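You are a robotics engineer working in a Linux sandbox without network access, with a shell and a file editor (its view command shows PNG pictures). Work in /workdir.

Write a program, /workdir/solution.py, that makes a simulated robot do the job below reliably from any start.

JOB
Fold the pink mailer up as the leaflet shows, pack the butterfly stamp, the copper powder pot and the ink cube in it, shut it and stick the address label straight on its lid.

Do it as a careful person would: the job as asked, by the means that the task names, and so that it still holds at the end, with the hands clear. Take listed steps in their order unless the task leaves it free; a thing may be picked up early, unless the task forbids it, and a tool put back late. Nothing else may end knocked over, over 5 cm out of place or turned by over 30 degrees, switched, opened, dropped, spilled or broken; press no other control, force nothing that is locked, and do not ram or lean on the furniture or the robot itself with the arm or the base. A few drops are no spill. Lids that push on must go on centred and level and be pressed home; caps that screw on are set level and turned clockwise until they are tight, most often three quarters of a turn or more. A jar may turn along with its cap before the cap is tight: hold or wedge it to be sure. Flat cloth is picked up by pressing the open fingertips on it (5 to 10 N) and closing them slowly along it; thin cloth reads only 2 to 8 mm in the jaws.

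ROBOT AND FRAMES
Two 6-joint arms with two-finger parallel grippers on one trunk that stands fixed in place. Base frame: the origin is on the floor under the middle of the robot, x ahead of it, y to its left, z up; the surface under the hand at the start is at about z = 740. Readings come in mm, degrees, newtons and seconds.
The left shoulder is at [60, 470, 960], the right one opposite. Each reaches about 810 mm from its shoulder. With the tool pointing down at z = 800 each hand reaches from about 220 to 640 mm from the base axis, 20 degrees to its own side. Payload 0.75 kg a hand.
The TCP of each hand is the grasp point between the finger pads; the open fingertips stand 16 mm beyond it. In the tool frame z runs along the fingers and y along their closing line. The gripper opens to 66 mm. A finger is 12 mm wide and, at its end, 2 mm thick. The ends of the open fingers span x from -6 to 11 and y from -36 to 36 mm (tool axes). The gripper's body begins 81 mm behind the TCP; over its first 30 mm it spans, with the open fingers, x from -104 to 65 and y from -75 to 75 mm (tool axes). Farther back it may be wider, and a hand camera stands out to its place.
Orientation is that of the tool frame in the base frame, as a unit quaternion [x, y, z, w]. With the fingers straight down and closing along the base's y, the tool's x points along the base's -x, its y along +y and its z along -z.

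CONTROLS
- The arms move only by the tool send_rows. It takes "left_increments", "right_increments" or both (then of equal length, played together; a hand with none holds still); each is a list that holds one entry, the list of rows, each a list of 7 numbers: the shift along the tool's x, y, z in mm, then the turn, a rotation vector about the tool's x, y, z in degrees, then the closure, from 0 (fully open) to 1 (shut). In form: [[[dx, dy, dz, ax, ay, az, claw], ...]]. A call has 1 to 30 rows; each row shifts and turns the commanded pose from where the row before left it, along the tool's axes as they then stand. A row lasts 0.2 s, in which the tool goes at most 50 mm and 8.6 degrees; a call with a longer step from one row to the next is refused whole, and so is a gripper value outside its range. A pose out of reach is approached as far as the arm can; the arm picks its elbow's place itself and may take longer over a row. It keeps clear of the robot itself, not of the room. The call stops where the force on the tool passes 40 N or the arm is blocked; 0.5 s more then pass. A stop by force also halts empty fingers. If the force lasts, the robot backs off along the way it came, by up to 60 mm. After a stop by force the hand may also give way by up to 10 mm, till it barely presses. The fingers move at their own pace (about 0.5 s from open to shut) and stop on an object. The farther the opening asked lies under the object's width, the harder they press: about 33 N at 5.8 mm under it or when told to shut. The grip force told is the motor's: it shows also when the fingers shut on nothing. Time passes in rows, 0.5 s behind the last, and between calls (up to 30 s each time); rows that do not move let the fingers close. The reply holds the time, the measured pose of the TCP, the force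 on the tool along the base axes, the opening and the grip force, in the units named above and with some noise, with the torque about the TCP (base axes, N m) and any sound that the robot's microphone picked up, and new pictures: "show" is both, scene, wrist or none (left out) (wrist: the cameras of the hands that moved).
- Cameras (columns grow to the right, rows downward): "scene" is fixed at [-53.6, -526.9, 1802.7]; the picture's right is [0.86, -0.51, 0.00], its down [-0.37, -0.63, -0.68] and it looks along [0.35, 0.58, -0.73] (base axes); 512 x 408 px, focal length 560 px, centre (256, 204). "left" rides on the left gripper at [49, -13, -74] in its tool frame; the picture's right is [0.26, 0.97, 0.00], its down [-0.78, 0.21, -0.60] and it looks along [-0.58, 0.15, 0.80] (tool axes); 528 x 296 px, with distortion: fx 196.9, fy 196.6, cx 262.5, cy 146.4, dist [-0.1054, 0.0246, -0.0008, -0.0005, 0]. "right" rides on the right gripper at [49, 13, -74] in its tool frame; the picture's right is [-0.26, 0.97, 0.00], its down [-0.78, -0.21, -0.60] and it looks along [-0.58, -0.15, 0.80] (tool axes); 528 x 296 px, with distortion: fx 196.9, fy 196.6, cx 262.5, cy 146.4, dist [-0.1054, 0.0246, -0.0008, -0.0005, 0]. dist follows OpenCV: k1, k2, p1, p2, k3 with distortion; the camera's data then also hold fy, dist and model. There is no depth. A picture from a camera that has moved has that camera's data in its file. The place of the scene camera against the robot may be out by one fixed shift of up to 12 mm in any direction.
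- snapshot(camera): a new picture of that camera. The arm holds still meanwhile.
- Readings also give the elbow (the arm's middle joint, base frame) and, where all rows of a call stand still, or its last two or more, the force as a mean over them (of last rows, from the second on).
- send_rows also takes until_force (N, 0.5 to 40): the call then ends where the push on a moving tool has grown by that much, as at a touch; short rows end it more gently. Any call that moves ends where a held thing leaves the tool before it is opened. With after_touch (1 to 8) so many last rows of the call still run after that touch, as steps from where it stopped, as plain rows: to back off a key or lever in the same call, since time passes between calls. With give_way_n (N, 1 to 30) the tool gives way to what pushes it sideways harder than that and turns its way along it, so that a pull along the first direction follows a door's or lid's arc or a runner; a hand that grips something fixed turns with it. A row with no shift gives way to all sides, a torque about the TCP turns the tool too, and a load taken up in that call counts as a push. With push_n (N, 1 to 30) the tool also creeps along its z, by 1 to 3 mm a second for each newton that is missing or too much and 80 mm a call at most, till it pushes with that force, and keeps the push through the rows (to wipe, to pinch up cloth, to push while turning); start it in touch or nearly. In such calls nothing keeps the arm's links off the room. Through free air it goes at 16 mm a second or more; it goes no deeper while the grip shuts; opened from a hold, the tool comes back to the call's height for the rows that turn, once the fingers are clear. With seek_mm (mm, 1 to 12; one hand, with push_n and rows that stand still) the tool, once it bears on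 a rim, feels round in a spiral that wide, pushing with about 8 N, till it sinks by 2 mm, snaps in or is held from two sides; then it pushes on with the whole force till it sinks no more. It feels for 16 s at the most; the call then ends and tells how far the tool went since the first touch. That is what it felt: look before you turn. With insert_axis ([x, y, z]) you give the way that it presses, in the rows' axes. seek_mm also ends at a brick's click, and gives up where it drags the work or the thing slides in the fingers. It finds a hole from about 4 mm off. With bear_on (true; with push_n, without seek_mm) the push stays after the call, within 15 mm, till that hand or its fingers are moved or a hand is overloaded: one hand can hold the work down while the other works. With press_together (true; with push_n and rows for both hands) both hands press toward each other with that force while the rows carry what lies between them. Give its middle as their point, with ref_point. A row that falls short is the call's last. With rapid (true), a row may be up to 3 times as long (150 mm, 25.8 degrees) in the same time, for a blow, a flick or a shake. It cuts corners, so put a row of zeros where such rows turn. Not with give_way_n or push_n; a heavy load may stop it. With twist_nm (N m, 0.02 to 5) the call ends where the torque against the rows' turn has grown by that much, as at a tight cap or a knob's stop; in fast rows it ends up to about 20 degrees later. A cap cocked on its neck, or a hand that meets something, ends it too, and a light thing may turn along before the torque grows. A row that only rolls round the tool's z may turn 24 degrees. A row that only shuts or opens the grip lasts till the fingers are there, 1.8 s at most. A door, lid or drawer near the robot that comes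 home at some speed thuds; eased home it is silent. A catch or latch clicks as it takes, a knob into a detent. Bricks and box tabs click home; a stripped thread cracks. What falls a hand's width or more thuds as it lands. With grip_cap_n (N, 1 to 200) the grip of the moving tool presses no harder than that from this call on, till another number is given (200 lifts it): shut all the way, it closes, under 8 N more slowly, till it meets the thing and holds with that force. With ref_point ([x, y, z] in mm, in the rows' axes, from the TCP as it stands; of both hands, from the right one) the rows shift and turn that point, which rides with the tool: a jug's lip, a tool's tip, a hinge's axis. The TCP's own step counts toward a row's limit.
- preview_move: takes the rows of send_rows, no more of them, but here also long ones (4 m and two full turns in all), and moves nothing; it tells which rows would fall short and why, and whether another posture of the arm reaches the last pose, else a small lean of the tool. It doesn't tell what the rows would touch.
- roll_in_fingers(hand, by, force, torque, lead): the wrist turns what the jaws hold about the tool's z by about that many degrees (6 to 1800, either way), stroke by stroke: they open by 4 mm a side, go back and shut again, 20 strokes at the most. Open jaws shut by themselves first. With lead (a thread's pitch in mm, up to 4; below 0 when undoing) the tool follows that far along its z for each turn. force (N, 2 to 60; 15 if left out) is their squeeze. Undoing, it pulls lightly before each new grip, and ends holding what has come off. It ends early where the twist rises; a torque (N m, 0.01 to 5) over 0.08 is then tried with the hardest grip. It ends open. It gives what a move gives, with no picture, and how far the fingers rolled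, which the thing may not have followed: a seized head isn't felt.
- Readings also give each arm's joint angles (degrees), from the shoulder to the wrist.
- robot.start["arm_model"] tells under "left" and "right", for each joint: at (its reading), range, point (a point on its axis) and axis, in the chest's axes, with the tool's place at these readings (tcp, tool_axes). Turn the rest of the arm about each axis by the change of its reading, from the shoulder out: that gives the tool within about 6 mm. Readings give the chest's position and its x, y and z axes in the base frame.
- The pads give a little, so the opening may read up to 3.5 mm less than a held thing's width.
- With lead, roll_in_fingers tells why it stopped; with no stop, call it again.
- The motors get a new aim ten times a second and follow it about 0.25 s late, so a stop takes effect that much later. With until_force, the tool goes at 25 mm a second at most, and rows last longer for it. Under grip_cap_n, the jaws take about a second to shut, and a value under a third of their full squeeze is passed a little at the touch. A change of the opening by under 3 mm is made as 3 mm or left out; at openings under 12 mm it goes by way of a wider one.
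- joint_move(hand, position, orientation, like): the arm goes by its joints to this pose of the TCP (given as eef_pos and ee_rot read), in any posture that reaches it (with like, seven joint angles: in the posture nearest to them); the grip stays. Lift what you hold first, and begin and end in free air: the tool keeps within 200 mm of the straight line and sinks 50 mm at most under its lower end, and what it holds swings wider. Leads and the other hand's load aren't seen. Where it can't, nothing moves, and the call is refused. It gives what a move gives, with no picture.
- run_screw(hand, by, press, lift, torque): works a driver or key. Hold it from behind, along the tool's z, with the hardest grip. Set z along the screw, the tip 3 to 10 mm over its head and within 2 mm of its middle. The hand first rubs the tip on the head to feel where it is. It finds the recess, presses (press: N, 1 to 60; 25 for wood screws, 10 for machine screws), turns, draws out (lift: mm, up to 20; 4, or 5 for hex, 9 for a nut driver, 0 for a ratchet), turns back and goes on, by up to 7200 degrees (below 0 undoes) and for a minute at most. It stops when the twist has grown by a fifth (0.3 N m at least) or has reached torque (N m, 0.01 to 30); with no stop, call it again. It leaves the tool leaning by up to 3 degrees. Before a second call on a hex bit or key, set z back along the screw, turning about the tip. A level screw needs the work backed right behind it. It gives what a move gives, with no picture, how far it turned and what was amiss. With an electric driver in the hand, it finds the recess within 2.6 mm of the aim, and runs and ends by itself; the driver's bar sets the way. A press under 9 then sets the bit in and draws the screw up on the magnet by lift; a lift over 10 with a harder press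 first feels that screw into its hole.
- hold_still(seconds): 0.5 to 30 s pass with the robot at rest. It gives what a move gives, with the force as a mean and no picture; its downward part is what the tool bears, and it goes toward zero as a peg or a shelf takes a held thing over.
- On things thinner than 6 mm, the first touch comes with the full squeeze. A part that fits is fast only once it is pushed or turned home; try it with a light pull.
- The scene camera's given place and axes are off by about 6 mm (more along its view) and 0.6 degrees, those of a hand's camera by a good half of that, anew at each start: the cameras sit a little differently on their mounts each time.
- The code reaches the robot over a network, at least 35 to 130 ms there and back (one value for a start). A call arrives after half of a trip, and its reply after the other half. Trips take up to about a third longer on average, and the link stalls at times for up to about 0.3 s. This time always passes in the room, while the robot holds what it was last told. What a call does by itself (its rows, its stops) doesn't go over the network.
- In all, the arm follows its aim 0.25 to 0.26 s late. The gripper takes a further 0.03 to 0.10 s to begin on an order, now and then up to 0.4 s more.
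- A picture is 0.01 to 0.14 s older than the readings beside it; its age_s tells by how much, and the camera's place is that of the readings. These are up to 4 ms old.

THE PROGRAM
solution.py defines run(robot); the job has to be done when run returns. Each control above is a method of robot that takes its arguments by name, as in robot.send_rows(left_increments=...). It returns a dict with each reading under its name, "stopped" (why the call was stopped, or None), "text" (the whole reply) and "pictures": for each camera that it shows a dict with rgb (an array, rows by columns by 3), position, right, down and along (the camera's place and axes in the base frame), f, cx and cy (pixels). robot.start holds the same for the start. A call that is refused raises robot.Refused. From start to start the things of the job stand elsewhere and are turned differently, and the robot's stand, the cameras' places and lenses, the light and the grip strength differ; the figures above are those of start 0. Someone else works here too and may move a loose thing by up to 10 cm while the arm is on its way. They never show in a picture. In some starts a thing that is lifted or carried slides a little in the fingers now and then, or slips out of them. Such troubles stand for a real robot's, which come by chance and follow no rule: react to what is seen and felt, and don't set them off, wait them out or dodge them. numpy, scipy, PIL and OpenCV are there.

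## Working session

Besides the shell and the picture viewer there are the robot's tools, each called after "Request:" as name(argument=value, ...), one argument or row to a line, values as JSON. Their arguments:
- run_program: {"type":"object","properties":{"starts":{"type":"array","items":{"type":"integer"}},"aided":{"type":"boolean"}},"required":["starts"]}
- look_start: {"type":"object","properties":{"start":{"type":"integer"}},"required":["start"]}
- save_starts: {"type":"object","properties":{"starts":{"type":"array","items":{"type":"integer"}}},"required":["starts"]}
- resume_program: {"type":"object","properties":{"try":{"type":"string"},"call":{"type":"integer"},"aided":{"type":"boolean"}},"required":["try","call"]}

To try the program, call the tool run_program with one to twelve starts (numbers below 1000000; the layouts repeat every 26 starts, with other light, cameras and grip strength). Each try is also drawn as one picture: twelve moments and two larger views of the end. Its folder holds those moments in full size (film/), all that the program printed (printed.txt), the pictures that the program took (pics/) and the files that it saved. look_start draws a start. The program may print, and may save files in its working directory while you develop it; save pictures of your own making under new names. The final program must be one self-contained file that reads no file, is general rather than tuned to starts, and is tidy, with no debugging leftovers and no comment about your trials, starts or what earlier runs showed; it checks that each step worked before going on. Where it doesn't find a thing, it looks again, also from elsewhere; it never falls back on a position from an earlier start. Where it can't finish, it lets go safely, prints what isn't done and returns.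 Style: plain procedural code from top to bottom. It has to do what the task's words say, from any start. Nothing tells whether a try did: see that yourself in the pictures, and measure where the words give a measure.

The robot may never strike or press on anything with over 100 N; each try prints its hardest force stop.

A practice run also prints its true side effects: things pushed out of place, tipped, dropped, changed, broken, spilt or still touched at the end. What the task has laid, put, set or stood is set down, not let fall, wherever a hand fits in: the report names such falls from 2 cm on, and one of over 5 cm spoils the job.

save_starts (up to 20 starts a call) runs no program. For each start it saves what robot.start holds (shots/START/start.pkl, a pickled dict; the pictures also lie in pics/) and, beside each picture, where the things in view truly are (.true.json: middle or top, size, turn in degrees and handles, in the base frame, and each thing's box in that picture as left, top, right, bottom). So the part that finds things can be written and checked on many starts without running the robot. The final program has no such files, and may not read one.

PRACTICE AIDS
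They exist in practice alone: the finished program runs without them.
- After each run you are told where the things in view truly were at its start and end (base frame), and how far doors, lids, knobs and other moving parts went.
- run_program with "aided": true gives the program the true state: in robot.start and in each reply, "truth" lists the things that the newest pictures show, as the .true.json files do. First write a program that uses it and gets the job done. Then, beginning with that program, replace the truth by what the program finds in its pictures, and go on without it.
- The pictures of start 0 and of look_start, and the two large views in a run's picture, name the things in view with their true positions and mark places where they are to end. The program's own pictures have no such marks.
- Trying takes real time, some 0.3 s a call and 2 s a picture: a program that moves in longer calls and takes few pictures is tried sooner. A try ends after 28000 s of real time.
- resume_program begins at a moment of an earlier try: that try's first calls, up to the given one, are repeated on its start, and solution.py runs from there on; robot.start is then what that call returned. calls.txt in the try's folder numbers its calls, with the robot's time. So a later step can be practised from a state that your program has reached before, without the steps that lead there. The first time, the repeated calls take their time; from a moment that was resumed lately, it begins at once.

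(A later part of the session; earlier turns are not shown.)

```bash
cd /workdir && sed -n 1,470p src/c_job.py
```

```text
# ---------------------------------------------------------------- poses about the mailer

def at(u, v, z=0.0):
    """A point given in the mailer's frame, with z counted from the table."""
    return np.r_[S['place'][:2], TABLE] + Rz(S['place'][2]) @ [u, v, z]


def lean(azimuth, tilt, roll=0.0):
    """Hand axes with the azimuth counted from the mailer's u."""
    return hand_axes(S['place'][2] + azimuth, tilt, roll)


def pitched(R, angle):
    """Hand axes turned about the mailer's u, the tips toward the lid."""
    return rotv(np.radians(angle) * heading(S['place'][2])) @ R


def sideways(h, tilt=30, pitch=0, roll=None):
    """Hand axes that lean in from the hand's own side, by default with the camera toward the robot."""
    return pitched(lean(90 + 90 * SIDE[h], tilt, 90 * SIDE[h] if roll is None else roll), pitch)


def facing(h, tilt=0):
    """Hand axes for work on a side, pitched so that the gripper's motor stays off the upright lid."""
    return sideways(h, tilt, np.interp(tilt, (15, 30), (30, 14)))


def side_arc(h, crease, v, angle, radius, ahead=0.0):
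    """Point on the arc of a flap that folds in from the hand's side."""
    return at(SIDE[h] * (crease + radius * cos(angle) - ahead), v, radius * sin(angle))


def front_arc(u, angle, radius, ahead=0.0):
    return at(u, -51.5 - radius * cos(angle) + ahead, radius * sin(angle))


def ear_key(wall, style, width=None, press=0):
    """The left hand's grip on the standing back ear when the back wall is at that angle with the table."""
    offset, roll = {'low ear': (22, 0), 'high ear': (46, 180)}[style]
    p = at(-84.8, 51.5 + 25 * cos(wall) - 18 * sin(wall), 1.4 + 25 * sin(wall) + 18 * cos(wall))
    return key(p, lean(90, wall - offset, roll), width, press)


def under_key(v, z, tilt, width=66):
    """The right hand's lower finger under the front wall."""
    return key(at(22, v, z), lean(105, tilt, -90), width, finger=1)


def sweep_key(h, angle, z=16):
    """Shut fingertips on the circle of a front ear."""
    R = sideways(h, np.interp(angle, (20, 80), (8, 24)), np.interp(angle, (20, 90, 150), (22, 0, -12)))
    return key(at(SIDE[h] * (84.8 + 33 * cos(angle)), -51.5 + 33 * sin(angle), z), R, 0)


def front_key(angle, width=None, press=0):
    """The left hand's grip on the front wall."""
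    return key(front_arc(-28, angle, 30), sideways('left', 25, 90 - angle, 0), width, press)


def side_key(h, u, z, tilt, width, finger=-1):
    """The leading (-1) or the trailing (1) finger of the hand that rolls a side wall over."""
    return key(at(SIDE[h] * u, np.interp(z, (12, 28), (-6, -14)), z), facing(h, tilt + 0.3), width, finger=finger)


def wall_key(h, width=None, press=0):
    return key(at(SIDE[h] * 85, -14, 26), facing(h), width, press)


def wing_key(h, angle, radius=30):
    """Fingers that carry a wing of the upright lid round while the rear one stays behind the lid."""
    u, v = 76.8 + radius * cos(angle) + 5 * sin(angle), LID - radius * sin(angle)
    width = max(0, LID + 4 - v)
    return key(at(SIDE[h] * u, v + width / 2, 114), sideways(h, 50 if h == 'left' else 35, roll=180), width)


def tuck_key(angle, radius=36):
    """Shut fingertips on the back of the tuck flap of the upright lid."""
    p = at(0, LID - radius * sin(angle) + 3 * cos(angle), 154.6 + radius * cos(angle) + 4 * sin(angle))
    return key(p, sideways('right', 35, roll=180), 0)


def on_lid(lid, radius):
    """(v, z) of a point on the outside of the lid."""
    return np.array([52.4 - radius * sin(lid) + 1.4 * cos(lid), 54.5 + radius * cos(lid) + 1.4 * sin(lid)])


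def on_tuck(lid, tuck, depth):
    a = lid + tuck
    return np.array([52.4 - 100.1 * sin(lid) - depth * sin(a) + 1.4 * cos(a), 54.5 + 100.1 * cos(lid) + depth * cos(a) + 1.4 * sin(a)])


def lid_key(lid):
    return key(at(0, *on_lid(lid, 86)), sideways('right', np.interp(lid, (0, 60), (35, 15)), np.interp(lid, (0, 70), (0, 28)), 0), 0)


def vee_key(front, back, lead=(0, 0), press=0):
    """The right hand's two fingertips at two points (v, z) in the mailer's middle plane."""
    d = back - front
    v, z = (front + back) / 2 + lead
    return key(at(0, v, z + 1.5), sideways('right', 15, np.degrees(np.arctan2(d[1], d[0])), 0), np.linalg.norm(d), press)


def item_key(name, foot, azimuth, width=None):
    """A grip on a thing whose foot is at that point."""
    size, pitch, height = (ITEMS[name][k] for k in ('size', 'pitch', 'grip'))
    ahead = (size[2] - height) / 2 * sin(pitch) / cos(pitch)
    return key(foot + ahead * heading(azimuth) + height * UP, hand_axes(azimuth, pitch, 180), width)


def packed_key(name, width=None):
    return item_key(name, at(*ITEMS[name]['goal'], CARD), S['place'][2] + 90, width)


def lay_key(angle, radius, width=0, back=0):
    """The right hand with the label's near end, its far end on the lid."""
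    R = lean(90, np.interp(angle, (5, 52), (58, S['label tilt'])), -90)
    return key(at(LABEL_U, 46.5 - radius * cos(angle) - back, 55.5 + radius * sin(angle)), R, width, finger=1 if width else 0)


def drag_keys(middle, swing, reach, z=CARD, press=0):
    """Both hands' tips on the flat blank, on either side of a point."""
    keys = {}
    for h, s in SIDE.items():
        p = np.r_[middle, TABLE + z] + reach * heading(swing - 90 * s)
        tilt = np.interp(np.linalg.norm((p - S[h]['point'][1])[:2]), (420, 700), (10, 36))
        keys[h] = key(p, hand_axes(65 * s, tilt, 90 * s), 0, press)
    return keys


# ---------------------------------------------------------------- room to work

def needs(stage):
    """The most demanding keys of a stage, and the angles at which the card then stands."""
    if stage in HANDS:
        h, o, s = stage, other(stage), SIDE[stage]
        return [(o, key(at(-s * 34, 42), sideways(o, 20), 0)), (h, key(at(s * 142, 74), sideways(h, 8), 66, finger=1)),
                (h, key(at(s * 51, 74), sideways(h, 25), 30, finger=1))], {}
    if stage == 'back':
        return [('left', ear_key(0, 'low ear', 33)), ('right', key(at(55, -22), facing('right', 16), 0))], {}
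    if stage == 'front':
        return [('left', ear_key(82, 'low ear', 0)), ('left', ear_key(18, 'low ear', 33)), ('right', under_key(-106, 10, 26)),
                ('right', under_key(-78, 8, 34)), ('right', key(at(14, -108, 20), sideways('right'), 0)),
                ('left', key(at(-10, 33), sideways('left', 30, 9), 0))], {'back': 30}
    if stage in ('left ear', 'right ear'):
        h = stage.split()[0]
        return [(h, key(at(SIDE[h] * 108, -100, 16), sweep_key(h, 0)[1], 0)), (h, sweep_key(h, 90)), (h, sweep_key(h, 162)),
                (other(h), key(at(0, 0), sideways(other(h), 28), 0))], {'back': 35}
    if stage in ('left side', 'right side'):
        h = stage.split()[0]
        hold = [('left', ear_key(a, 'high ear', 33)) for a in (35, 95)] + [('left', front_key(90, 36))] if h == 'right' else [('right', wall_key('right', 0))]
        work = [side_key(h, u, z, tilt, 66, 1) for u, z, tilt in ((208, 10, 30), (155, 68, 30), (133, 79, 25), (110, 82, 20), (91, 80, 15))]
        work += [side_key(h, 160, 60, 15, 14), side_key(h, 52, 27, 7, 39), wall_key(h, 0)]
        return hold + [(h, k) for k in work], {'back': 35} if h == 'right' else {'back': 90, 'right outer': 90}
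    lid = [tuck_key(-35, 42), lid_key(-19), lid_key(80), lay_key(52, 74), lay_key(4, 72, 16, 24)]
    return ([('left', packed_key(name, 50)) for name in ITEMS] + [(h, wing_key(h, -40, 38)) for h in HANDS]
            + [('left', key(at(-86, 5, 56), sideways('left', 35), 0))] + [('right', k) for k in lid]), {'back': 90, 'left outer': 90, 'right outer': 90}


def gap(P, names):
    """How far points stay from the things of those names."""
    least = np.full(P.shape[:-1], 99.0)
    for name in names:
        top, yaw = (at(0, 0), S['place'][2]) if name == TRAY else S['seen'][name]
        for middle, half in SHAPES[name]:
            Q = np.abs((P - top) @ Rz(yaw) - middle) - half
            least = np.minimum(least, np.linalg.norm(np.maximum(Q, 0), axis=-1) + np.minimum(Q.max(-1), 0))
    return least


def balls_at(h, goal):
    p, R, width, _ = goal
    balls = hand_balls(h, width)
    return p + (balls[:, :3] - TIP) @ R.T, balls[:, 3]


def hand_room(h, goal, names, shifts=np.zeros((1, 3))):
    """For each shift of a key, the least that is left of the arm's reach, the wrist's bend and the gaps to stand and things."""
    P, r = balls_at(h, goal)
    P = P + shifts[:, None]
    x, y, z = (goal[0] - 216 * goal[1][:, 2] + shifts - S[h]['point'][1]).T
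    level = np.hypot(x, y)
    span = np.hypot(level, z)
    slope = np.arctan2(z, level) - np.arccos(np.minimum((span ** 2 - 3450) / (600 * span), 1))
    forearm = np.c_[x / level * np.cos(slope), y / level * np.cos(slope), np.sin(slope)]
    bend = np.degrees(np.arccos(np.minimum(forearm @ goal[1][:, 2], 1)))
    stand = np.hypot(np.maximum(P[..., 0] - 180, 0), np.maximum(P[..., 2] - 833, 0)) - 5
    return np.min([585 - span, bend - 2, (np.minimum(stand, gap(P, names)) - r).min(1)], axis=0)


def card_points(fold, place):
    frames = panel_frames(fold, place)
    return np.vstack([PANEL_EDGE[name][::6] @ R.T + t for name, (R, t) in frames.items()])


def best_shift(keys, card, names, middle):
    """The shift that brings a point of the mailer to where keys and card have most room, and that room."""
    XY = np.mgrid[280:445:5.0, -100:205:5.0].reshape(2, -1).T
    shifts = np.vstack([np.zeros(3), np.c_[XY - middle[:2], np.zeros(len(XY))]])
    room = np.min([hand_room(h, k, names, shifts) for h, k in keys]
                  + [gap(card + f * shifts[:, None], names).min(1) + 8 * (f < 1) for f in (0.5, 1)], axis=0)
    high = np.vstack([balls_at(h, k)[0] + np.outer(balls_at(h, k)[1], [1, 0, 0]) for h, k in keys] + [card])
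    leaflet = S['far'] + 10 - (high[:, 0] - 0.6 * (high[:, 2] - TABLE)).max() - shifts[:, 0]
    support = middle[0] + shifts[:, 0] - min(S['near'] + 100, 365) + 10
    room = np.min([room, leaflet, support], axis=0)
    i = np.argmax(np.minimum(room, 14) - 0.025 * np.linalg.norm(shifts, axis=1) - 2 * shifts.any(1))
    return shifts[i], room[i]


def best_place(stage, names=None):
    """The shift of the mailer that suits a stage, and the room that it leaves."""
    keys, fold = needs(stage)
    return best_shift(keys, card_points(fold, S['place']), S['seen'] if names is None else names, at(0, 0))


def make_room(h, stage):
    """Drag the mailer with the hand that holds it to the place for a stage; by a wall it is also turned square."""
    turn = wrap(-90 - S['place'][2]) if S[h]['holds'] == 'wall' else 0
    S['place'][2] += turn
    shift = best_place(stage)[0]
    if shift.any() or abs(turn) > 1:
        p, R = aimed(h)
        goal = at(0, 0) + Rz(turn) @ (p - at(0, 0)) + shift
        lag = give(h, 3 * (goal - p) / np.linalg.norm(goal - p))
        glide(h, [key(q, Rz(turn) @ R, None, S[h]['press']) for q in (goal + lag, goal)], 4, 2)
        S['place'][:2] += shift[:2]


# ---------------------------------------------------------------- looking and holding

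def park(h):
    rise(h, 200)
    travel(h, key([300, -SIDE[h] * 400, 950], hand_axes(SIDE[h] * 20, 0), 66))


def release(h):
    """Let go of the card; a back wall that is held up by its ear is eased back first."""
    if S[h]['holds'] in ('low ear', 'high ear') and S['fold']['back'] > 50 and not S['locked']:
        turn_ear(42, 4)
    if S[h]['holds']:
        let_go(h)


def aside(h):
    """Take a hand to its place beside the mailer, from where its camera sees it."""
    release(h)
    goal = key(at(0, 0, 200) - [80, SIDE[h] * 150, 0], hand_axes(SIDE[h] * 50, 15), 66)
    if np.linalg.norm(aimed(h)[0] - goal[0]) > 40:
        rise(h, 90)
        travel(h, goal)


def look(*creases):
    """Measure the mailer anew, the free hands standing aside; the creases named may have moved far."""
    for h in HANDS:
        if not S[h]['press']:
            aside(h)
    locate(creases)


def pin(h, u, v, R, stage=None, force=18):
    """Hold the base down with the shut fingertips, in place of the other hand, and drag it to the place for a stage."""
    if S[other(h)]['press']:
        aside(other(h))
    release(h)
    for drag in (9, 13, 15):
        height = 12 + 1.5 * (60 - v) * sin(S['fold']['base'])
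        first = max((pitched(R, -a) for a in range(0, 31, 5)), key=lambda Q: min(hand_room(h, key(at(u, v), Q, 0), [])[0], 1))
        descend(h, key(at(u, v, height), first, 0), height + 2 if S[h]['press'] else 110)
        glide(h, [key(at(u, v, CARD), first), key(at(u, v, CARD), first, 0, drag)], 3)
        S['fold']['base'] = 0
        if stage:
            make_room(h, stage)
        glide(h, [key(aimed(h)[0], R, 0, drag), key(aimed(h)[0], R, 0, force)], 3, 3)
        if not stage:
            return
        look()
        if np.linalg.norm((aimed(h)[0] - at(u, v))[:2]) < 14:
            return
    raise Failed('the mailer does not follow the fingers')


def pinch(h, part, goal, press, height=110):
    """Take a part of the card between the fingers and bear down on it."""
    descend(h, over(goal, goal[0][2] - TABLE + 42), height)
    settle(h, goal)
    grip(h, 0)
    S[h]['holds'] = part
    if S[h]['width'] < 0.8:
        raise Failed('the %s is not between the %s fingers' % (part, h))
    glide(h, [key(*goal[:2], 0, press)], 3)


def take_ear(style, press):
    """Take the left back ear, and note the hinge about which it will swing."""
    wall = S['fold']['back'] - S['fold']['base']
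    S['ear'] = dict(wall=wall, hinge=at(0, 51.5, 1.4), axis=heading(S['place'][2]), key=ear_key(wall, style, 33))
    pinch('left', style, S['ear']['key'], press)


def turn_ear(wall, press, pull=0.0):
    """Swing the back wall to an angle with the table by the ear that the left hand holds, pulling toward the front."""
    h, ear = 'left', S['ear']
    (p, R), hinge = ear['key'][:2], ear['hinge']
    now = ear['wall'] + np.degrees(logr(aimed(h)[1] @ R.T) @ ear['axis'])
    lead = give(h, pull * heading(S['place'][2] - 90))
    turns = [rotv(np.radians(a - ear['wall']) * ear['axis']) for a in np.linspace(now, wall, 6)[1:]]
    glide(h, [key(hinge + Q @ (p - hinge) + lead, Q @ R, 0, press) for Q in turns], 4, 4)
    S['fold'].update(back=wall, base=0)


def back_off(h):
    """Open a hand, draw it out along its fingers and lift it."""
    try:
        if S[h]['holds']:
            release(h)
        elif aimed(h)[0][2] < TABLE + 180:
            let_go(h, min(66, S[h]['width'] + 24), 40)
        rise(h, 130)
    except Failed as trouble:
        print('The %s hand did not get clear: %s' % (h, trouble))


def recover():
    """After a trouble: the hand that holds the mailer bears down anew, the other gets clear, and both look."""
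    for h in sorted(HANDS, key=lambda h: not S[h]['press']):
        if S[h]['press']:
            glide(h, [key(*aimed(h), None, S[h]['press'])])
        else:
            back_off(h)
    if 'far' in S:
        look(*PANELS)


def attempt(what, act, *args, tries=3):
    """Repeat a step until it reports that it has worked."""
    for _ in range(tries):
        try:
            if act(*args):
                return
        except Failed as trouble:
            print('Trouble while trying to %s: %s' % (what, trouble))
            recover()
    raise Failed('could not ' + what)


# ---------------------------------------------------------------- getting ready

def survey():
    """Find the blank and the other things, and calibrate both arms on pictures of the blank from many sides."""
    for h in HANDS:
        park(h)
    if not overview():
        return False
    pics, middle = [], at(0, 60)
    for h in HANDS:
        d = middle - S[h]['point'][1]
        azimuth = np.degrees(np.arctan2(d[1], d[0]))
        for back, height, swing, tilt, roll in ((120, 130, -10, 20, 45), (60, 150, 0, 15, 0), (110, 100, 15, 35, -60),
                                                (40, 120, 0, 30, -130), (20, 130, -5, 35, 60), (60, 130, 0, 25, 110)):
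            for k in range(30):
                goal = key(middle - (back + 4 * k) * heading(azimuth) + height * UP,
                           hand_axes(azimuth + SIDE[h] * swing, tilt + k, SIDE[h] * roll), 66)
                if np.linalg.norm(goal[0] - 216 * goal[1][:, 2] - S[h]['point'][1]) < 560:
                    break
            travel(h, goal)
            pics.append(view(h))
        park(h)
    if not calibrate(pics):
        return False
    x = card_points({}, S['place'])[:, 0]
    S.update(near=x.min(), far=max(x.max(), 560))
    return all(search(name) for name in list(ITEMS) + [LABEL])


def best_azimuth(name, foot, azimuths):
    """Of some azimuths, the one from which the left hand best takes or sets down a thing at that place, and its merit."""
    d = foot - S['left']['point'][1]
    rest = [n for n in S['seen'] if n != name] + [TRAY] * S['locked']

    def merit(azimuth):
        aslant = wrap(azimuth - np.degrees(np.arctan2(d[1], d[0])))  # the wrist's roll ends where this is nought
        rooms = [hand_room('left', item_key(name, foot + z * UP, azimuth, 66), rest)[0] for z in (0, 30, 60)]
        return min(*rooms, abs(aslant) - 15, 10) - 0.02 * abs(aslant - 45)

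    return max(((azimuth, merit(azimuth)) for azimuth in azimuths), key=lambda option: option[1])


def draw_away(name):
    """Slide a thing away from the tray under a fingertip."""
    h, (top, yaw) = 'left', S['seen'][name]
    R, goal = sideways(h, 40, 0, 0), top + [0, 60, 0]
    descend(h, key(top + 10 * UP, R, 0))
    glide(h, [key(top, R), key(top, R, 0, 5), key(goal, R, 0, 5), key(goal, R)], 3)
    S['seen'][name] = goal, yaw


def pick_up(name):
    """Take a thing from the table with the left hand and tell how it is turned against the hand's azimuth."""
    h = 'left'
    for _ in range(5):
        top, yaw = S['seen'][name]
        azimuth, merit = best_azimuth(name, np.r_[top[:2], TABLE], np.arange(-180, 180, 10) if name == POT else yaw + np.arange(4) * 90)
        if merit < 0 and S['locked'] and gap(top, [TRAY]) < 95:
            draw_away(name)
            continue
        descend(h, over(item_key(name, np.r_[top[:2], TABLE], azimuth, 66), 62), 100)
        if not spot(name, h):
            if not search(name):
                break
        elif np.linalg.norm(S['seen'][name][0] - top) < 12:
            top, seen_yaw = S['seen'][name]
            azimuth += 0 if name == POT else (seen_yaw - azimuth + 45) % 90 - 45
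            goal = item_key(name, np.r_[top[:2], TABLE], azimuth, 66)
            settle(h, over(goal, 45))
            settle(h, goal)
            grip(h, 0, grip_cap_n=20)
            if not 28 < S[h]['width'] < 54:
                raise Failed('the %s is not in the fingers' % name)
            S['carrying'] = True
            return seen_yaw - azimuth
    raise Failed('the %s is not to be found' % name)


def set_down(goal):
    """Lower the thing in the left hand until it stands, let go and lift the hand."""
    h = 'left'
    p, R = goal[:2]
    if S[h]['width'] < 28:
        raise Failed('the thing has slipped out of the fingers')
    settle(h, key(p + 10 * UP, R))
    glide(h, [key(p, R), key(p, R, None, 2)], 3)
    S['carrying'] = False
    grip(h, S[h]['width'] + 9, grip_cap_n=200)
    rise(h, 75)


def working_area():
    """Balls (centres, radii) that the hands and the card will fill while the mailer is folded."""
    start = S['place'].copy()
    S['place'] = np.r_[at(0, 50)[:2] - [50, 0], -90]
    P, r = [card_points({}, start)], []
    for stage in STAGES:
        shift, room = best_place(stage)
        bare, most = best_place(stage, [LABEL])
        S['place'][:2] += (shift if room > min(most, 9) - 3 else bare)[:2]
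        keys, fold = needs(stage)
        P.append(card_points(fold, S['place']))
        r += [balls_at(h, k) for h, k in keys]
    S['place'] = start
    P = np.vstack(P)
    return np.vstack([P] + [b[0] for b in r]), np.concatenate([np.zeros(len(P))] + [b[1] for b in r])


def clear_space():
    """Move the things that lie in the way of the folding farther off."""
    P, r = working_area()
    for name, item in ITEMS.items():
        if (gap(P, [name]) - r).min() > 6:
            continue
        tops = np.array([S['seen'][n][0] for n in ITEMS])
        spots = np.mgrid[S['near'] + 75:S['far'] + 30:10, 100:tops[:, 1].max() + 25:10].reshape(2, -1).T
        rest = tops[[n != name for n in ITEMS], :2]
        low = P[:, 2] - r < TABLE + 45
        room = np.minimum((np.linalg.norm(spots[:, None] - P[low, :2], axis=2) - r[low]).min(1) - 32,
                          np.linalg.norm(spots[:, None] - rest, axis=2).min(1) - 65)
        foot = np.r_[spots[np.argmax(np.minimum(room, 25) - 0.02 * np.linalg.norm(spots - S['seen'][name][0][:2], axis=1))], TABLE]
        turned = pick_up(name)
        azimuth = best_azimuth(name, foot, np.arange(-180, 180, 10))[0]
        goal = item_key(name, foot, azimuth)
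        descend('left', over(goal, 70), 70)
```

```bash
cd /workdir && sed -n 471,941p src/c_job.py
```

```text
        set_down(goal)
        S['seen'][name] = foot + item['size'] * UP, azimuth + turned
        if not spot(name, 'left'):
            return False
    return True


def turn_blank():
    """Slide the flat blank round under both hands' fingertips until its lid points away from the robot."""
    look()
    yaw = S['place'][2]
    whole = wrap(-90 - yaw)
    if abs(whole) < 5 and np.linalg.norm(best_place('left')[0]) < 30:
        return True
    turn, first, v, reach = whole, -whole, 0, 118  # the fingers stand on the two sides
    if abs(whole) > 40 or min(hand_room(h, k, S['seen'])[0] for h, k in drag_keys(at(0, 0)[:2], first, reach).items()) < 3:
        turn = np.clip(2 * whole, -60, 60)  # or close together in the middle, where they slip by half
        first, v, reach = -turn / 2, 50, 72
    middle = at(0, v)[:2]

    def turned(angle):
        return np.r_[middle - v * heading(yaw + angle + 90)[:2], yaw + angle]

    card = np.vstack([card_points({}, turned(a)) for a in np.linspace(0, turn, 2 + int(abs(turn) / 15))])
    keys = [item for a in (first, first + turn) for item in drag_keys(middle, a, reach).items()]
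    free = best_shift(keys, card, S['seen'], middle)[0][:2]
    S['place'] = turned(turn) + np.r_[free, 0]
    final = np.zeros(2) if v else best_place('left')[0][:2]
    way = [(middle, first), (middle + free, first), (middle + free, first + 1.1 * turn + 2 * np.sign(turn)),
           (middle + free + final, first + turn)]
    for h, k in drag_keys(middle, first, reach, 12).items():
        descend(h, k)
    rows = [drag_keys(middle, first, reach, z, press) for z, press in ((9, 0), (6, 0), (CARD, 0), (CARD, 4), (CARD, 7), (CARD, 10))]
    for (p0, a0), (p1, a1) in zip(way, way[1:]):
        n = int(max(np.linalg.norm(p1 - p0) / 5, abs(a1 - a0) / 2.5)) + 1
        rows += [drag_keys(p0 + f * (p1 - p0), a0 + f * (a1 - a0), reach, CARD, 10) for f in np.arange(1, n + 1) / n]
    rows += [drag_keys(*way[-1], reach, z, press) for z, press in ((CARD, 5), (CARD, 0), (10, 0), (25, 0))]
    play({h: solve(h, [row[h] for row in rows]) for h in HANDS})
    S['place'] = turned(turn / 2 if v else turn) + np.r_[free + final, 0]
    return False


# ---------------------------------------------------------------- folding the tray

def fold_back_ear(h):
    """Lift a back ear by the friction of a finger on its edge and fold it flat over, so that it springs back to upright."""
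    o, name = other(h), h + ' back ear'

    def ear(angle, radius, lead=0, tilt=8, width=66):
        return key(side_arc(h, 84.8, 74, angle, radius) + lead, sideways(h, tilt), width, finger=1)

    pin(o, -SIDE[h] * 34, 42, sideways(o, 20), h)
    inward = heading(S['place'][2] + 90 + 90 * SIDE[h])
    descend(h, ear(0, 54.4, 8 * UP))
    if S['fold'][name] < 18:
        lead = give(h, 9 * inward) * [1, 1, 0.6]
        glide(h, [ear(0, 54.4, -2.5 * UP), ear(0, 48.4, -2 * UP), ear(0, 48.4, lead - 2 * UP)], 2)
        glide(h, [ear(a, 48.4, lead - 2 * UP) for a in range(5, 56, 5)], 3)
        glide(h, [ear(50, 62.4), ear(25, 60.4), ear(8, 56.4)])
    glide(h, [ear(a, 48.4, 4 * inward - min(14, 48.4 * sin(a) - 6) * UP, 8, 66 - 36 * (a - 25) / 65) for a in np.linspace(25, 90, 9)]
          + [ear(a, 34, 2 * UP, 8 + 17 * (a - 90) / 90, 30) for a in np.linspace(105, 180, 8)], 6)
    glide(h, [ear(a, 34 + (180 - a) / 4, 0, 25, 30) for a in np.linspace(165, 90, 6)], 8)
    S['fold'][name] = 91
    look(name)
    return S['fold'][name] > 78


def fold_back_wall():
    """Break the back wall's crease by its standing ear: partly where the flat blank has room, then fully."""
    h, o = 'left', 'right'
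    stage, angle, R = ('back', 64, sideways(o, 28, 6)) if S['fold']['back'] < 19 else ('front', 87, facing(o, 16))
    pin(o, 55, -22, R, stage, 15)
    take_ear('low ear', 1)
    turn_ear(angle, 2, 5)
    turn_ear(angle / 2 - 2, 1)
    aside(h)
    S['fold']['back'] = angle / 2 - 5
    look('back')
    return S['fold']['back'] > 33


def start_front_wall():
    """Rock the base up by the back wall, get a finger under the front wall and give that its first fold."""
    h = 'right'
    aside('left')
    look('base', 'back')
    rest = S['fold']['back']
    take_ear('low ear', 4)
    aside(h)
    turn_ear(rest - 18, 4)
    S['fold'].update(back=rest, base=18)
    look('base', 'back')
    descend(h, under_key(-112, 45, 20, 56))
    glide(h, [under_key(-106, 10, 26), under_key(-78, 8, 34)], 8)
    let_go('left')
    pin('left', -10, 0, sideways('left', 33), force=20)
    keys = [key(front_arc(22, a, min(42, 28 + a / 5)) + 2 * UP, lean(105 + a / 4, 38 - a / 8, -90), 66 - a / 3, finger=1)
            for a in np.linspace(30, 102, 6)]
    glide(h, keys, 6)
    glide(h, [key(front_arc(22, a, r), keys[-1][1], 40, finger=1) for a, r in ((60, 46), (42, 56), (42, 70))], 8)
    S['fold']['front'] = 42
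    look('front', 'back')
    return S['fold']['front'] > 28


def fold_front_wall():
    """Fold the front wall flat onto the base, so that it springs back to upright."""
    h = 'right'
    R = sideways(h)
    pin('left', -10, 33, sideways('left', 30, 9), 'front', 20)
    descend(h, key(at(14, -108, 20), R, 0))
    glide(h, [key(front_arc(14, a, 54, -7) - 14 * UP, R) for a in (42, 55, 70, 85)]
          + [key(front_arc(14, a, 44, -4) + 2 * UP, R) for a in np.linspace(100, 180, 7)])
    glide(h, [key(aimed(h)[0], R, 0, 8)], 3)
    glide(h, [key(front_arc(14, a, 44 + (180 - a) / 4), R) for a in np.linspace(165, 90, 6)], 8)
    S['fold'].update({'front': 87, 'left front ear': -30, 'right front ear': -30})
    look('front', 'left front ear', 'right front ear')
    return S['fold']['front'] > 76


def fold_front_ear(h):
    """Sweep a front ear round against the wall, which the other hand keeps leaning out a little."""
    s, o, name = SIDE[h], other(h), h + ' front ear'
    pin(o, 0, -29, sideways(o, 28), h + ' ear')
    glide(o, [key(aimed(o)[0], sideways(o, 28, 5), 0, S[o]['press'])], 3, 3)
    look('front')
    R = sweep_key(h, 0)[1]
    descend(h, key(at(s * 108, -106, 70), R, 0), 100)
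    glide(h, [key(at(s * 108, -96, 16), R)], 15, free=True)
    glide(h, [sweep_key(h, a) for a in np.r_[-40:36:15, 50:163:16]])
    glide(h, [sweep_key(h, 135, 20), sweep_key(h, 110, 45), sweep_key(h, 90, 80)], 8)
    S['fold'][name] = 85
    look(name, 'front')
    return S['fold'][name] > 72


def square_up():
    """By the front wall, stand that upright and slide the mailer square to the place for its right side."""
    h = 'left'
    aside('right')
    aside(h)
    look('front', 'base')
    pinch(h, 'wall', front_key(S['fold']['front'] - S['fold']['base'], 36), 8, 75)
    glide(h, [front_key(a, 0, 9) for a in np.linspace(S['fold']['front'], 92, 4)], 3, 3)
    make_room(h, 'right side')
    glide(h, [key(aimed(h)[0], front_key(95)[1], 0, 11)], 3, 2)
    S['fold'].update(front=88, base=0)
    aside(h)
    look('front', 'back')
    return S['fold']['front'] > 77 and abs(wrap(S['place'][2] + 90)) < 4 and np.linalg.norm(best_place('right side')[0]) < 20


def hold_for(h):
    """Have the other hand hold the mailer while this one works on its side: by the back ear, or by the finished side."""
    o = other(h)
    if h == 'left' and not S[o]['holds']:
        pinch(o, 'wall', wall_key(o, 36), 8, 75)
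        make_room(o, 'left side')
    if h == 'right' and not S[o]['holds']:
        take_ear('high ear', 6)
    set_back_wall(82)
    look()


def set_back_wall(angle):
    """Until the right side locks it, the back wall leans back for that side to pass the lid, then stands square."""
    if not S['locked']:
        turn_ear(angle, 11)


def heel(h, angle):
    """Tip the mailer about its lower edge on the side of the hand that holds it."""
    (p, R), edge = aimed(h), at(SIDE[h] * 88, 0)
    Q = rotv(np.radians(SIDE[h] * angle) * heading(S['place'][2] + 90))
    glide(h, [key(edge + Q @ (p - edge), Q @ R, None, S[h]['press'])], 3, 2)


def crease_side(h):
    """Get a finger under a side, stand its outer wall against the ears and break the crease on top of it."""
    creases = [h + ' outer', h + ' top', h + ' inner']

    def about_foot(angle, radius):
        return side_key(h, 88.2 + radius * cos(angle), 1.4 + radius * sin(angle), np.interp(angle, (45, 88), (30, 15)), 66, 1)

    def about_top(angle, radius, lead=0):
        u, z = 88.2 - radius * sin(angle) - lead * cos(angle), 54.4 + radius * cos(angle) - lead * sin(angle)
        return side_key(h, u, z, 15, np.interp(angle, (40, 70, 95), (66, 42, 10)), 1)

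    hold_for(h)
    S['clicked'] = False
    heel(other(h), 6.5)
    descend(h, side_key(h, 208, 10, 30, 66, 1))
    glide(h, [side_key(h, 187, 10, 30, 66, 1)])
    probe('heeled')
    heel(other(h), -6.5)
    glide(h, [about_foot(a, r) for a, r in ((15, 98), (30, 96), (45, 94), (60, 90), (75, 84), (88, 79))])
    probe('up')
    glide(h, [about_top(a, r, 9) for a, r in ((10, 25), (40, 27), (70, 31))], 4)
    probe('70')
    set_back_wall(95)
    glide(h, [about_top(a, r, 6) for a, r in ((95, 35), (118, 40))], 4)
    probe('118')
    glide(h, [about_top(90, 40), about_top(55, 42)] + [side_key(h, u, z, 15, 50, 1) for u, z in ((90, 92), (135, 90), (150, 120))], 8)
    S['fold'].update(zip(creases, (40, 48, 8)))
    look(*creases)
    return S['fold'][creases[1]] + S['fold'][creases[2]] > 35


def press_side(h):
    """From a pinch on a rolled side, push its inner wall down, then press on its top."""
    grip(h, 0, grip_cap_n=10)
    p, R = where(h)
    for press in (10, 18):
        glide(h, [key(p, R, 0, press)], 3)
    glide(h, [key(where(h)[0], R, 0)], 3)
    u = (where(h)[0] - at(0, 0)) @ heading(S['place'][2])
    grip(h, 33, grip_cap_n=200)
    rise(h, 75)
    probe('free')
    p, R = at(u - SIDE[h] * 1.5, -16, 57), facing(h)
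    settle(h, key(p + 12 * UP, R, 5))
    for press in (13, 22):
        glide(h, [key(p, R, 5, press)], 3)
    rise(h, 75)


def roll_side(h):
    """Stand an outer wall up, curl its inner wall over the ears and bring the tab to its slot."""
    creases = [h + ' outer', h + ' top', h + ' inner']
    hold_for(h)
    outer, top, inner = [S['fold'][name] for name in creases]
    if top + inner < 80:
        descend(h, side_key(h, 160, 60, 15, 14), 130)
        glide(h, [side_key(h, 88.2 + 76 * cos(a), 1.4 + 76 * sin(a), 15, min(a - 40, 50)) for a in np.linspace(55, 108, 6)]
              + [side_key(h, 57, 60, 15, 50)])
    else:  # the side is hooked over already: the trailing finger stands it up
        keys = [side_key(h, 90 + 54 * cos(a) - 9 * sin(tilt) + gap, 54 * sin(a) - 8 * cos(tilt), tilt, 66, 1)
                for a, tilt, gap in zip(np.linspace(outer, 90, 4), (10, 18, 26, 34), (8, 0, 0, -2))]
        descend(h, keys[0], 120)
        glide(h, keys[1:] + [side_key(h, 46, 62, 20, 50)], 4)
    probe('over')
    set_back_wall(95)
    glide(h, [side_key(h, 51, 45, 15, 50), side_key(h, 52, 27, 7, 39), side_key(h, 57, 14, 0, 34), side_key(h, 61, 11, 0, 30)], 3)
    probe('curl')
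    for rock in (5, 9):  # leaning the hand lifts the inner wall, so that its tab can slide over the base
        z = where(h, fingertip(aimed(h)[1], S[h]['width'], -1))[0][2] - TABLE
        glide(h, [side_key(h, u, z + tilt / 4, tilt, width) for u, tilt, width in ((62, 0, 29), (71, 0.8 * rock, 17), (78, rock, 6), (80, 0, 0))], 2, 2)
        grip(h, 0)
        probe('pinch')
        if S[h]['width'] < 12:
            break
    if not 5 < S[h]['width'] < 13:
        raise Failed('the inner wall has not come round')
    press_side(h)
    S['fold'].update(dict.fromkeys(creases, 90))
    look(*creases)
    return S['fold'][creases[0]] > 80 and S['fold'][creases[1]] + S['fold'][creases[2]] > 160


def latch_side(h):
    """Squeeze and press a rolled side until its tab has clicked home."""
    if not S['clicked']:
        descend(h, wall_key(h, 36), 75)
        grip(h, 0)
        press_side(h)
        look()
    if S['clicked'] and not S['locked']:
        S['locked'] = True
        let_go(other(h), 22, 12)
        aside(other(h))
    return S['clicked']


# ---------------------------------------------------------------- packing and shutting

def place_tray():
    """Slide the tray to where it is packed, shut and labelled."""
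    h = 'right'
    for _ in range(3):
        if not S[h]['holds']:
            look()
            if abs(wrap(S['place'][2] + 90)) < 7 and np.linalg.norm(best_place('tray')[0]) < 16:
                return True
            pinch(h, 'wall', wall_key(h, 36), 8, 75)
        make_room(h, 'tray')
        let_go(h)
    return False


def pack(name):
    h = 'left'
    (u, v), height = ITEMS[name]['goal'], ITEMS[name]['grip'] + 67
    if packed(name):
        return True
    if not place_tray():
        return False
    gate = key(at(-200, -35, height), packed_key(name)[1])
    descend(h, over(gate, 100))
    turned = pick_up(name)
    descend(h, gate, height)
    locate(())
    goal = packed_key(name)
    glide(h, [key(at(u, -25, height), goal[1])], 15, 7, True)
    settle(h, over(goal, height - 4))
    set_down(goal)
    S['seen'][name] = at(u, v, CARD + ITEMS[name]['size'][2]), S['place'][2] + 90 + turned
    glide(h, [key(at(u, -20, 90), goal[1], 66)], 15, 7, True)
    found = spot(name, h)
    glide(h, [over(gate, 100)], 20, 7, True)
    return (found or search(name)) and packed(name)


def packed(name):
    """Whether a thing stands in the tray; from then on it goes where the tray goes."""
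    u, v, z = (S['seen'][name][0] - at(0, 0)) @ Rz(S['place'][2])
    if abs(u) < 55 and abs(v) < 32 and z < 50:
        del S['seen'][name]
    return name not in S['seen']


def fold_wing(h):
    descend(h, wing_key(h, -40, 38), 170)
    glide(h, [wing_key(h, a) for a in np.r_[-15:166:15, 175]])
    grip(h, 0)


def leave_wing(h):
    glide(h, [wing_key(h, a, r) for a, r in ((175, 30), (150, 30), (120, 30), (90, 30), (55, 36), (40, 60))], 8)
    rise(h, 170)
    S['fold'][h + ' wing'] = 100


def fold_lid_flaps():
    """Fold both wings and the tuck flap of the upright lid, one hand always holding the lid."""
    h = 'right'
    if not place_tray():
        return False
    pinch(h, 'lid', key(at(10, LID, 134), sideways(h, 35, roll=180), 40), 6, 225)
    probe('lid')
    fold_wing('left')
    probe('Lwing')
    glide('left', [key(*aimed('left'), 0, 6)], 3)
    let_go(h, 30, 110)
    fold_wing(h)
    probe('Rwing')
    leave_wing(h)
    descend(h, tuck_key(-35, 42), 225)
    glide(h, [tuck_key(a) for a in (-15, 0, 15, 30, 45, 60, 75, 90, 105, 118, 130)])
    probe('tuck')
    glide(h, [tuck_key(a, r) for a, r in ((100, 36), (70, 38), (40, 42), (20, 70))], 8)
    S['fold']['tuck'] = 55
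    leave_wing('left')
    look('left wing', 'right wing', 'tuck', 'lid')
    return min(S['fold']['left wing'], S['fold']['right wing']) > 86 and S['fold']['tuck'] > 35


def shut_lid():
    """Break the lid's crease, then bring the lid down with one finger on it and one holding the tuck flap in."""
    h, o = 'right', 'left'
    span = np.array([cos(28), sin(28)])

    def on_flap(lid, tuck, lead):
        return vee_key(on_tuck(lid, tuck, 33), on_tuck(lid, tuck, 33) + 40 * span, lead)

    def on_both(lid, tuck, depth, lead):
        return vee_key(on_tuck(lid, tuck, depth), on_lid(lid, 76), lead)

    def on_top(lid, radius, lead=(0, 0), press=0):
        return vee_key(on_lid(lid, radius) - 60 * span, on_lid(lid, radius), lead, press)

    R = sideways(o, 35)
    descend(o, key(at(-86, 5, 68), R, 0), 130)
    glide(o, [key(at(-86, 5, 56), R), key(at(-86, 5, 56), R, 0, 20)], 3)
    look()
    clear = vee_key(np.array([-20, 146]), np.array([-20, 146]) + 10 * span)
    if S['fold']['lid'] < 30:
        descend(h, key(at(130, 82, 140), lid_key(0)[1], 0), 140)
        glide(h, [lid_key(-19)], 15, free=True)
        glide(h, [lid_key(a) for a in range(0, 81, 10)], 7)
        probe('lid80')
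        glide(h, [lid_key(a) for a in (65, 50, 36)] + [clear], 8)
    else:
        descend(h, clear, 200)
    glide(h, [on_flap(38, 50, (0, 0))], 8)
    glide(h, [on_flap(48, 55, (0, -2)), on_flap(55, 64, (1, -3)), on_flap(56, 80, (4, -3)), on_both(55, 98, 32, (7, -2)),
              on_both(55, 109, 31, (9, -2)), on_both(65, 108, 30, (9, -3)), on_both(76, 106, 25, (9, -4))], 4)
    probe('vee')
    glide(h, [on_top(78, 80, (0, -4))], 2)
    glide(h, [on_top(90, 82, (0, -2)), on_top(90, 82, press=12)], 3)
    rise(h, 130)
    rise(o, 130)
    S['fold'].update(lid=90, tuck=90)
    look('lid', 'tuck')
    return S['fold']['lid'] > 85 and S['fold']['tuck'] > 80


# ---------------------------------------------------------------- the label

def label_key(y, z, width, tilt=None):
    """The right hand's lower fingertip at a place along the label in the feeder."""
    middle, yaw = S['seen'][LABEL]
    return key(middle + y * heading(yaw + 90) + z * UP, hand_axes(yaw + 90, tilt or S['label tilt'], -90), width, finger=1)


def take_label():
    """Pinch the end of the label that stands out of the feeder and peel it off."""
    h = 'right'
    room = {tilt: min(8, hand_room(h, label_key(-62, -12, 40, tilt), [])[0]) - 0.2 * abs(tilt - 45) for tilt in range(36, 55, 3)}
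    S['label tilt'] = max(room, key=room.get)
    descend(h, label_key(-66, 45, 40), 170)
    if not spot(LABEL, h) and not search(LABEL):
        return False
    descend(h, label_key(-62, -12, 40), 100)
    glide(h, [label_key(-36, -12, 40)], 4)
    glide(h, [label_key(-33, -6, 25), label_key(-32, 0, 8)], 2)
    grip(h, 0)
    glide(h, [label_key(-30, 20, 0), label_key(-35, 45, 0), label_key(-60, 80, 0)], 3)
    return True


def stick_label():
    """Set the label's far end on the lid, lay it down toward the front and press it on all over."""
    h, o = 'right', 'left'
    R = sideways(o, 30)
    look()
    if not take_label():
        return False
    descend(h, over(lay_key(52, 74), 130), 150)
    settle(h, over(lay_key(52, 74), 122))
    glide(h, [lay_key(a, r) for a, r in ((52, 74), (48, 73.8), (40, 73.5), (30, 73), (20, 72.5), (12, 72), (6, 72))], 3)
    descend(o, key(at(LABEL_U, 35, 70), R, 0))
    glide(o, [key(at(LABEL_U, 35, 56), R), key(at(LABEL_U, 35, 56), R, 0, 4)], 3)
    glide(h, [lay_key(6, 72, 16), lay_key(4, 72, 16, 12), lay_key(6, 72, 16, 24)], 2)
    aside(h)
    for u, v in [(u, v) for v in (30, 0, -30) for u in (0, -22, 22)]:
        p = at(LABEL_U + u, v, 56)
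        glide(o, [key(aimed(o)[0], R), key(aimed(o)[0] + 10 * UP, R), key(p + 10 * UP, R), key(p, R), key(p, R, 0, 5)], 4)
    rise(o)
    look()
    S['seen'][LABEL] = at(LABEL_U, 0, 56), S['place'][2]
    return spot(LABEL, h) or spot(LABEL, o)


# ---------------------------------------------------------------- the job

def steps():
    """What has to be done, in order: its name, how often to try, the function and its arguments."""
    todo = [('find the things', 3, survey), ('clear a space for folding', 3, clear_space), ('turn the blank', 10, turn_blank)]
    todo += [('fold the %s back ear' % h, 3, fold_back_ear, h) for h in HANDS]
    todo += [('fold the back wall', 4, fold_back_wall), ('lift the front wall', 3, start_front_wall), ('fold the front wall', 3, fold_front_wall)]
    todo += [('fold the %s front ear' % h, 3, fold_front_ear, h) for h in HANDS[::-1]]
    todo += [('set the mailer square', 4, square_up)]
    for h in HANDS[::-1]:
        todo += [('crease the %s side' % h, 3, crease_side, h), ('roll the %s side over' % h, 4, roll_side, h),
                 ('latch the %s side' % h, 4, latch_side, h)]
    todo += [('pack the ' + name, 4, pack, name) for name in ITEMS]
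    return todo + [('fold the flaps of the lid', 3, fold_lid_flaps), ('shut the lid', 3, shut_lid), ('stick the label on', 1, stick_label)]


def run(robot):
    setup(robot)
    todo = steps()
    try:
        while todo:
            what, tries, act, *args = todo[0]
            attempt(what, act, *args, tries=tries)
            todo.pop(0)
    except (Failed, robot.Refused) as trouble:
        print('Stopped: %s. Not done: %s.' % (trouble, '; '.join(step[0] for step in todo)))
        for h in sorted(HANDS, key=lambda h: S[h]['press']):
            back_off(h)
```

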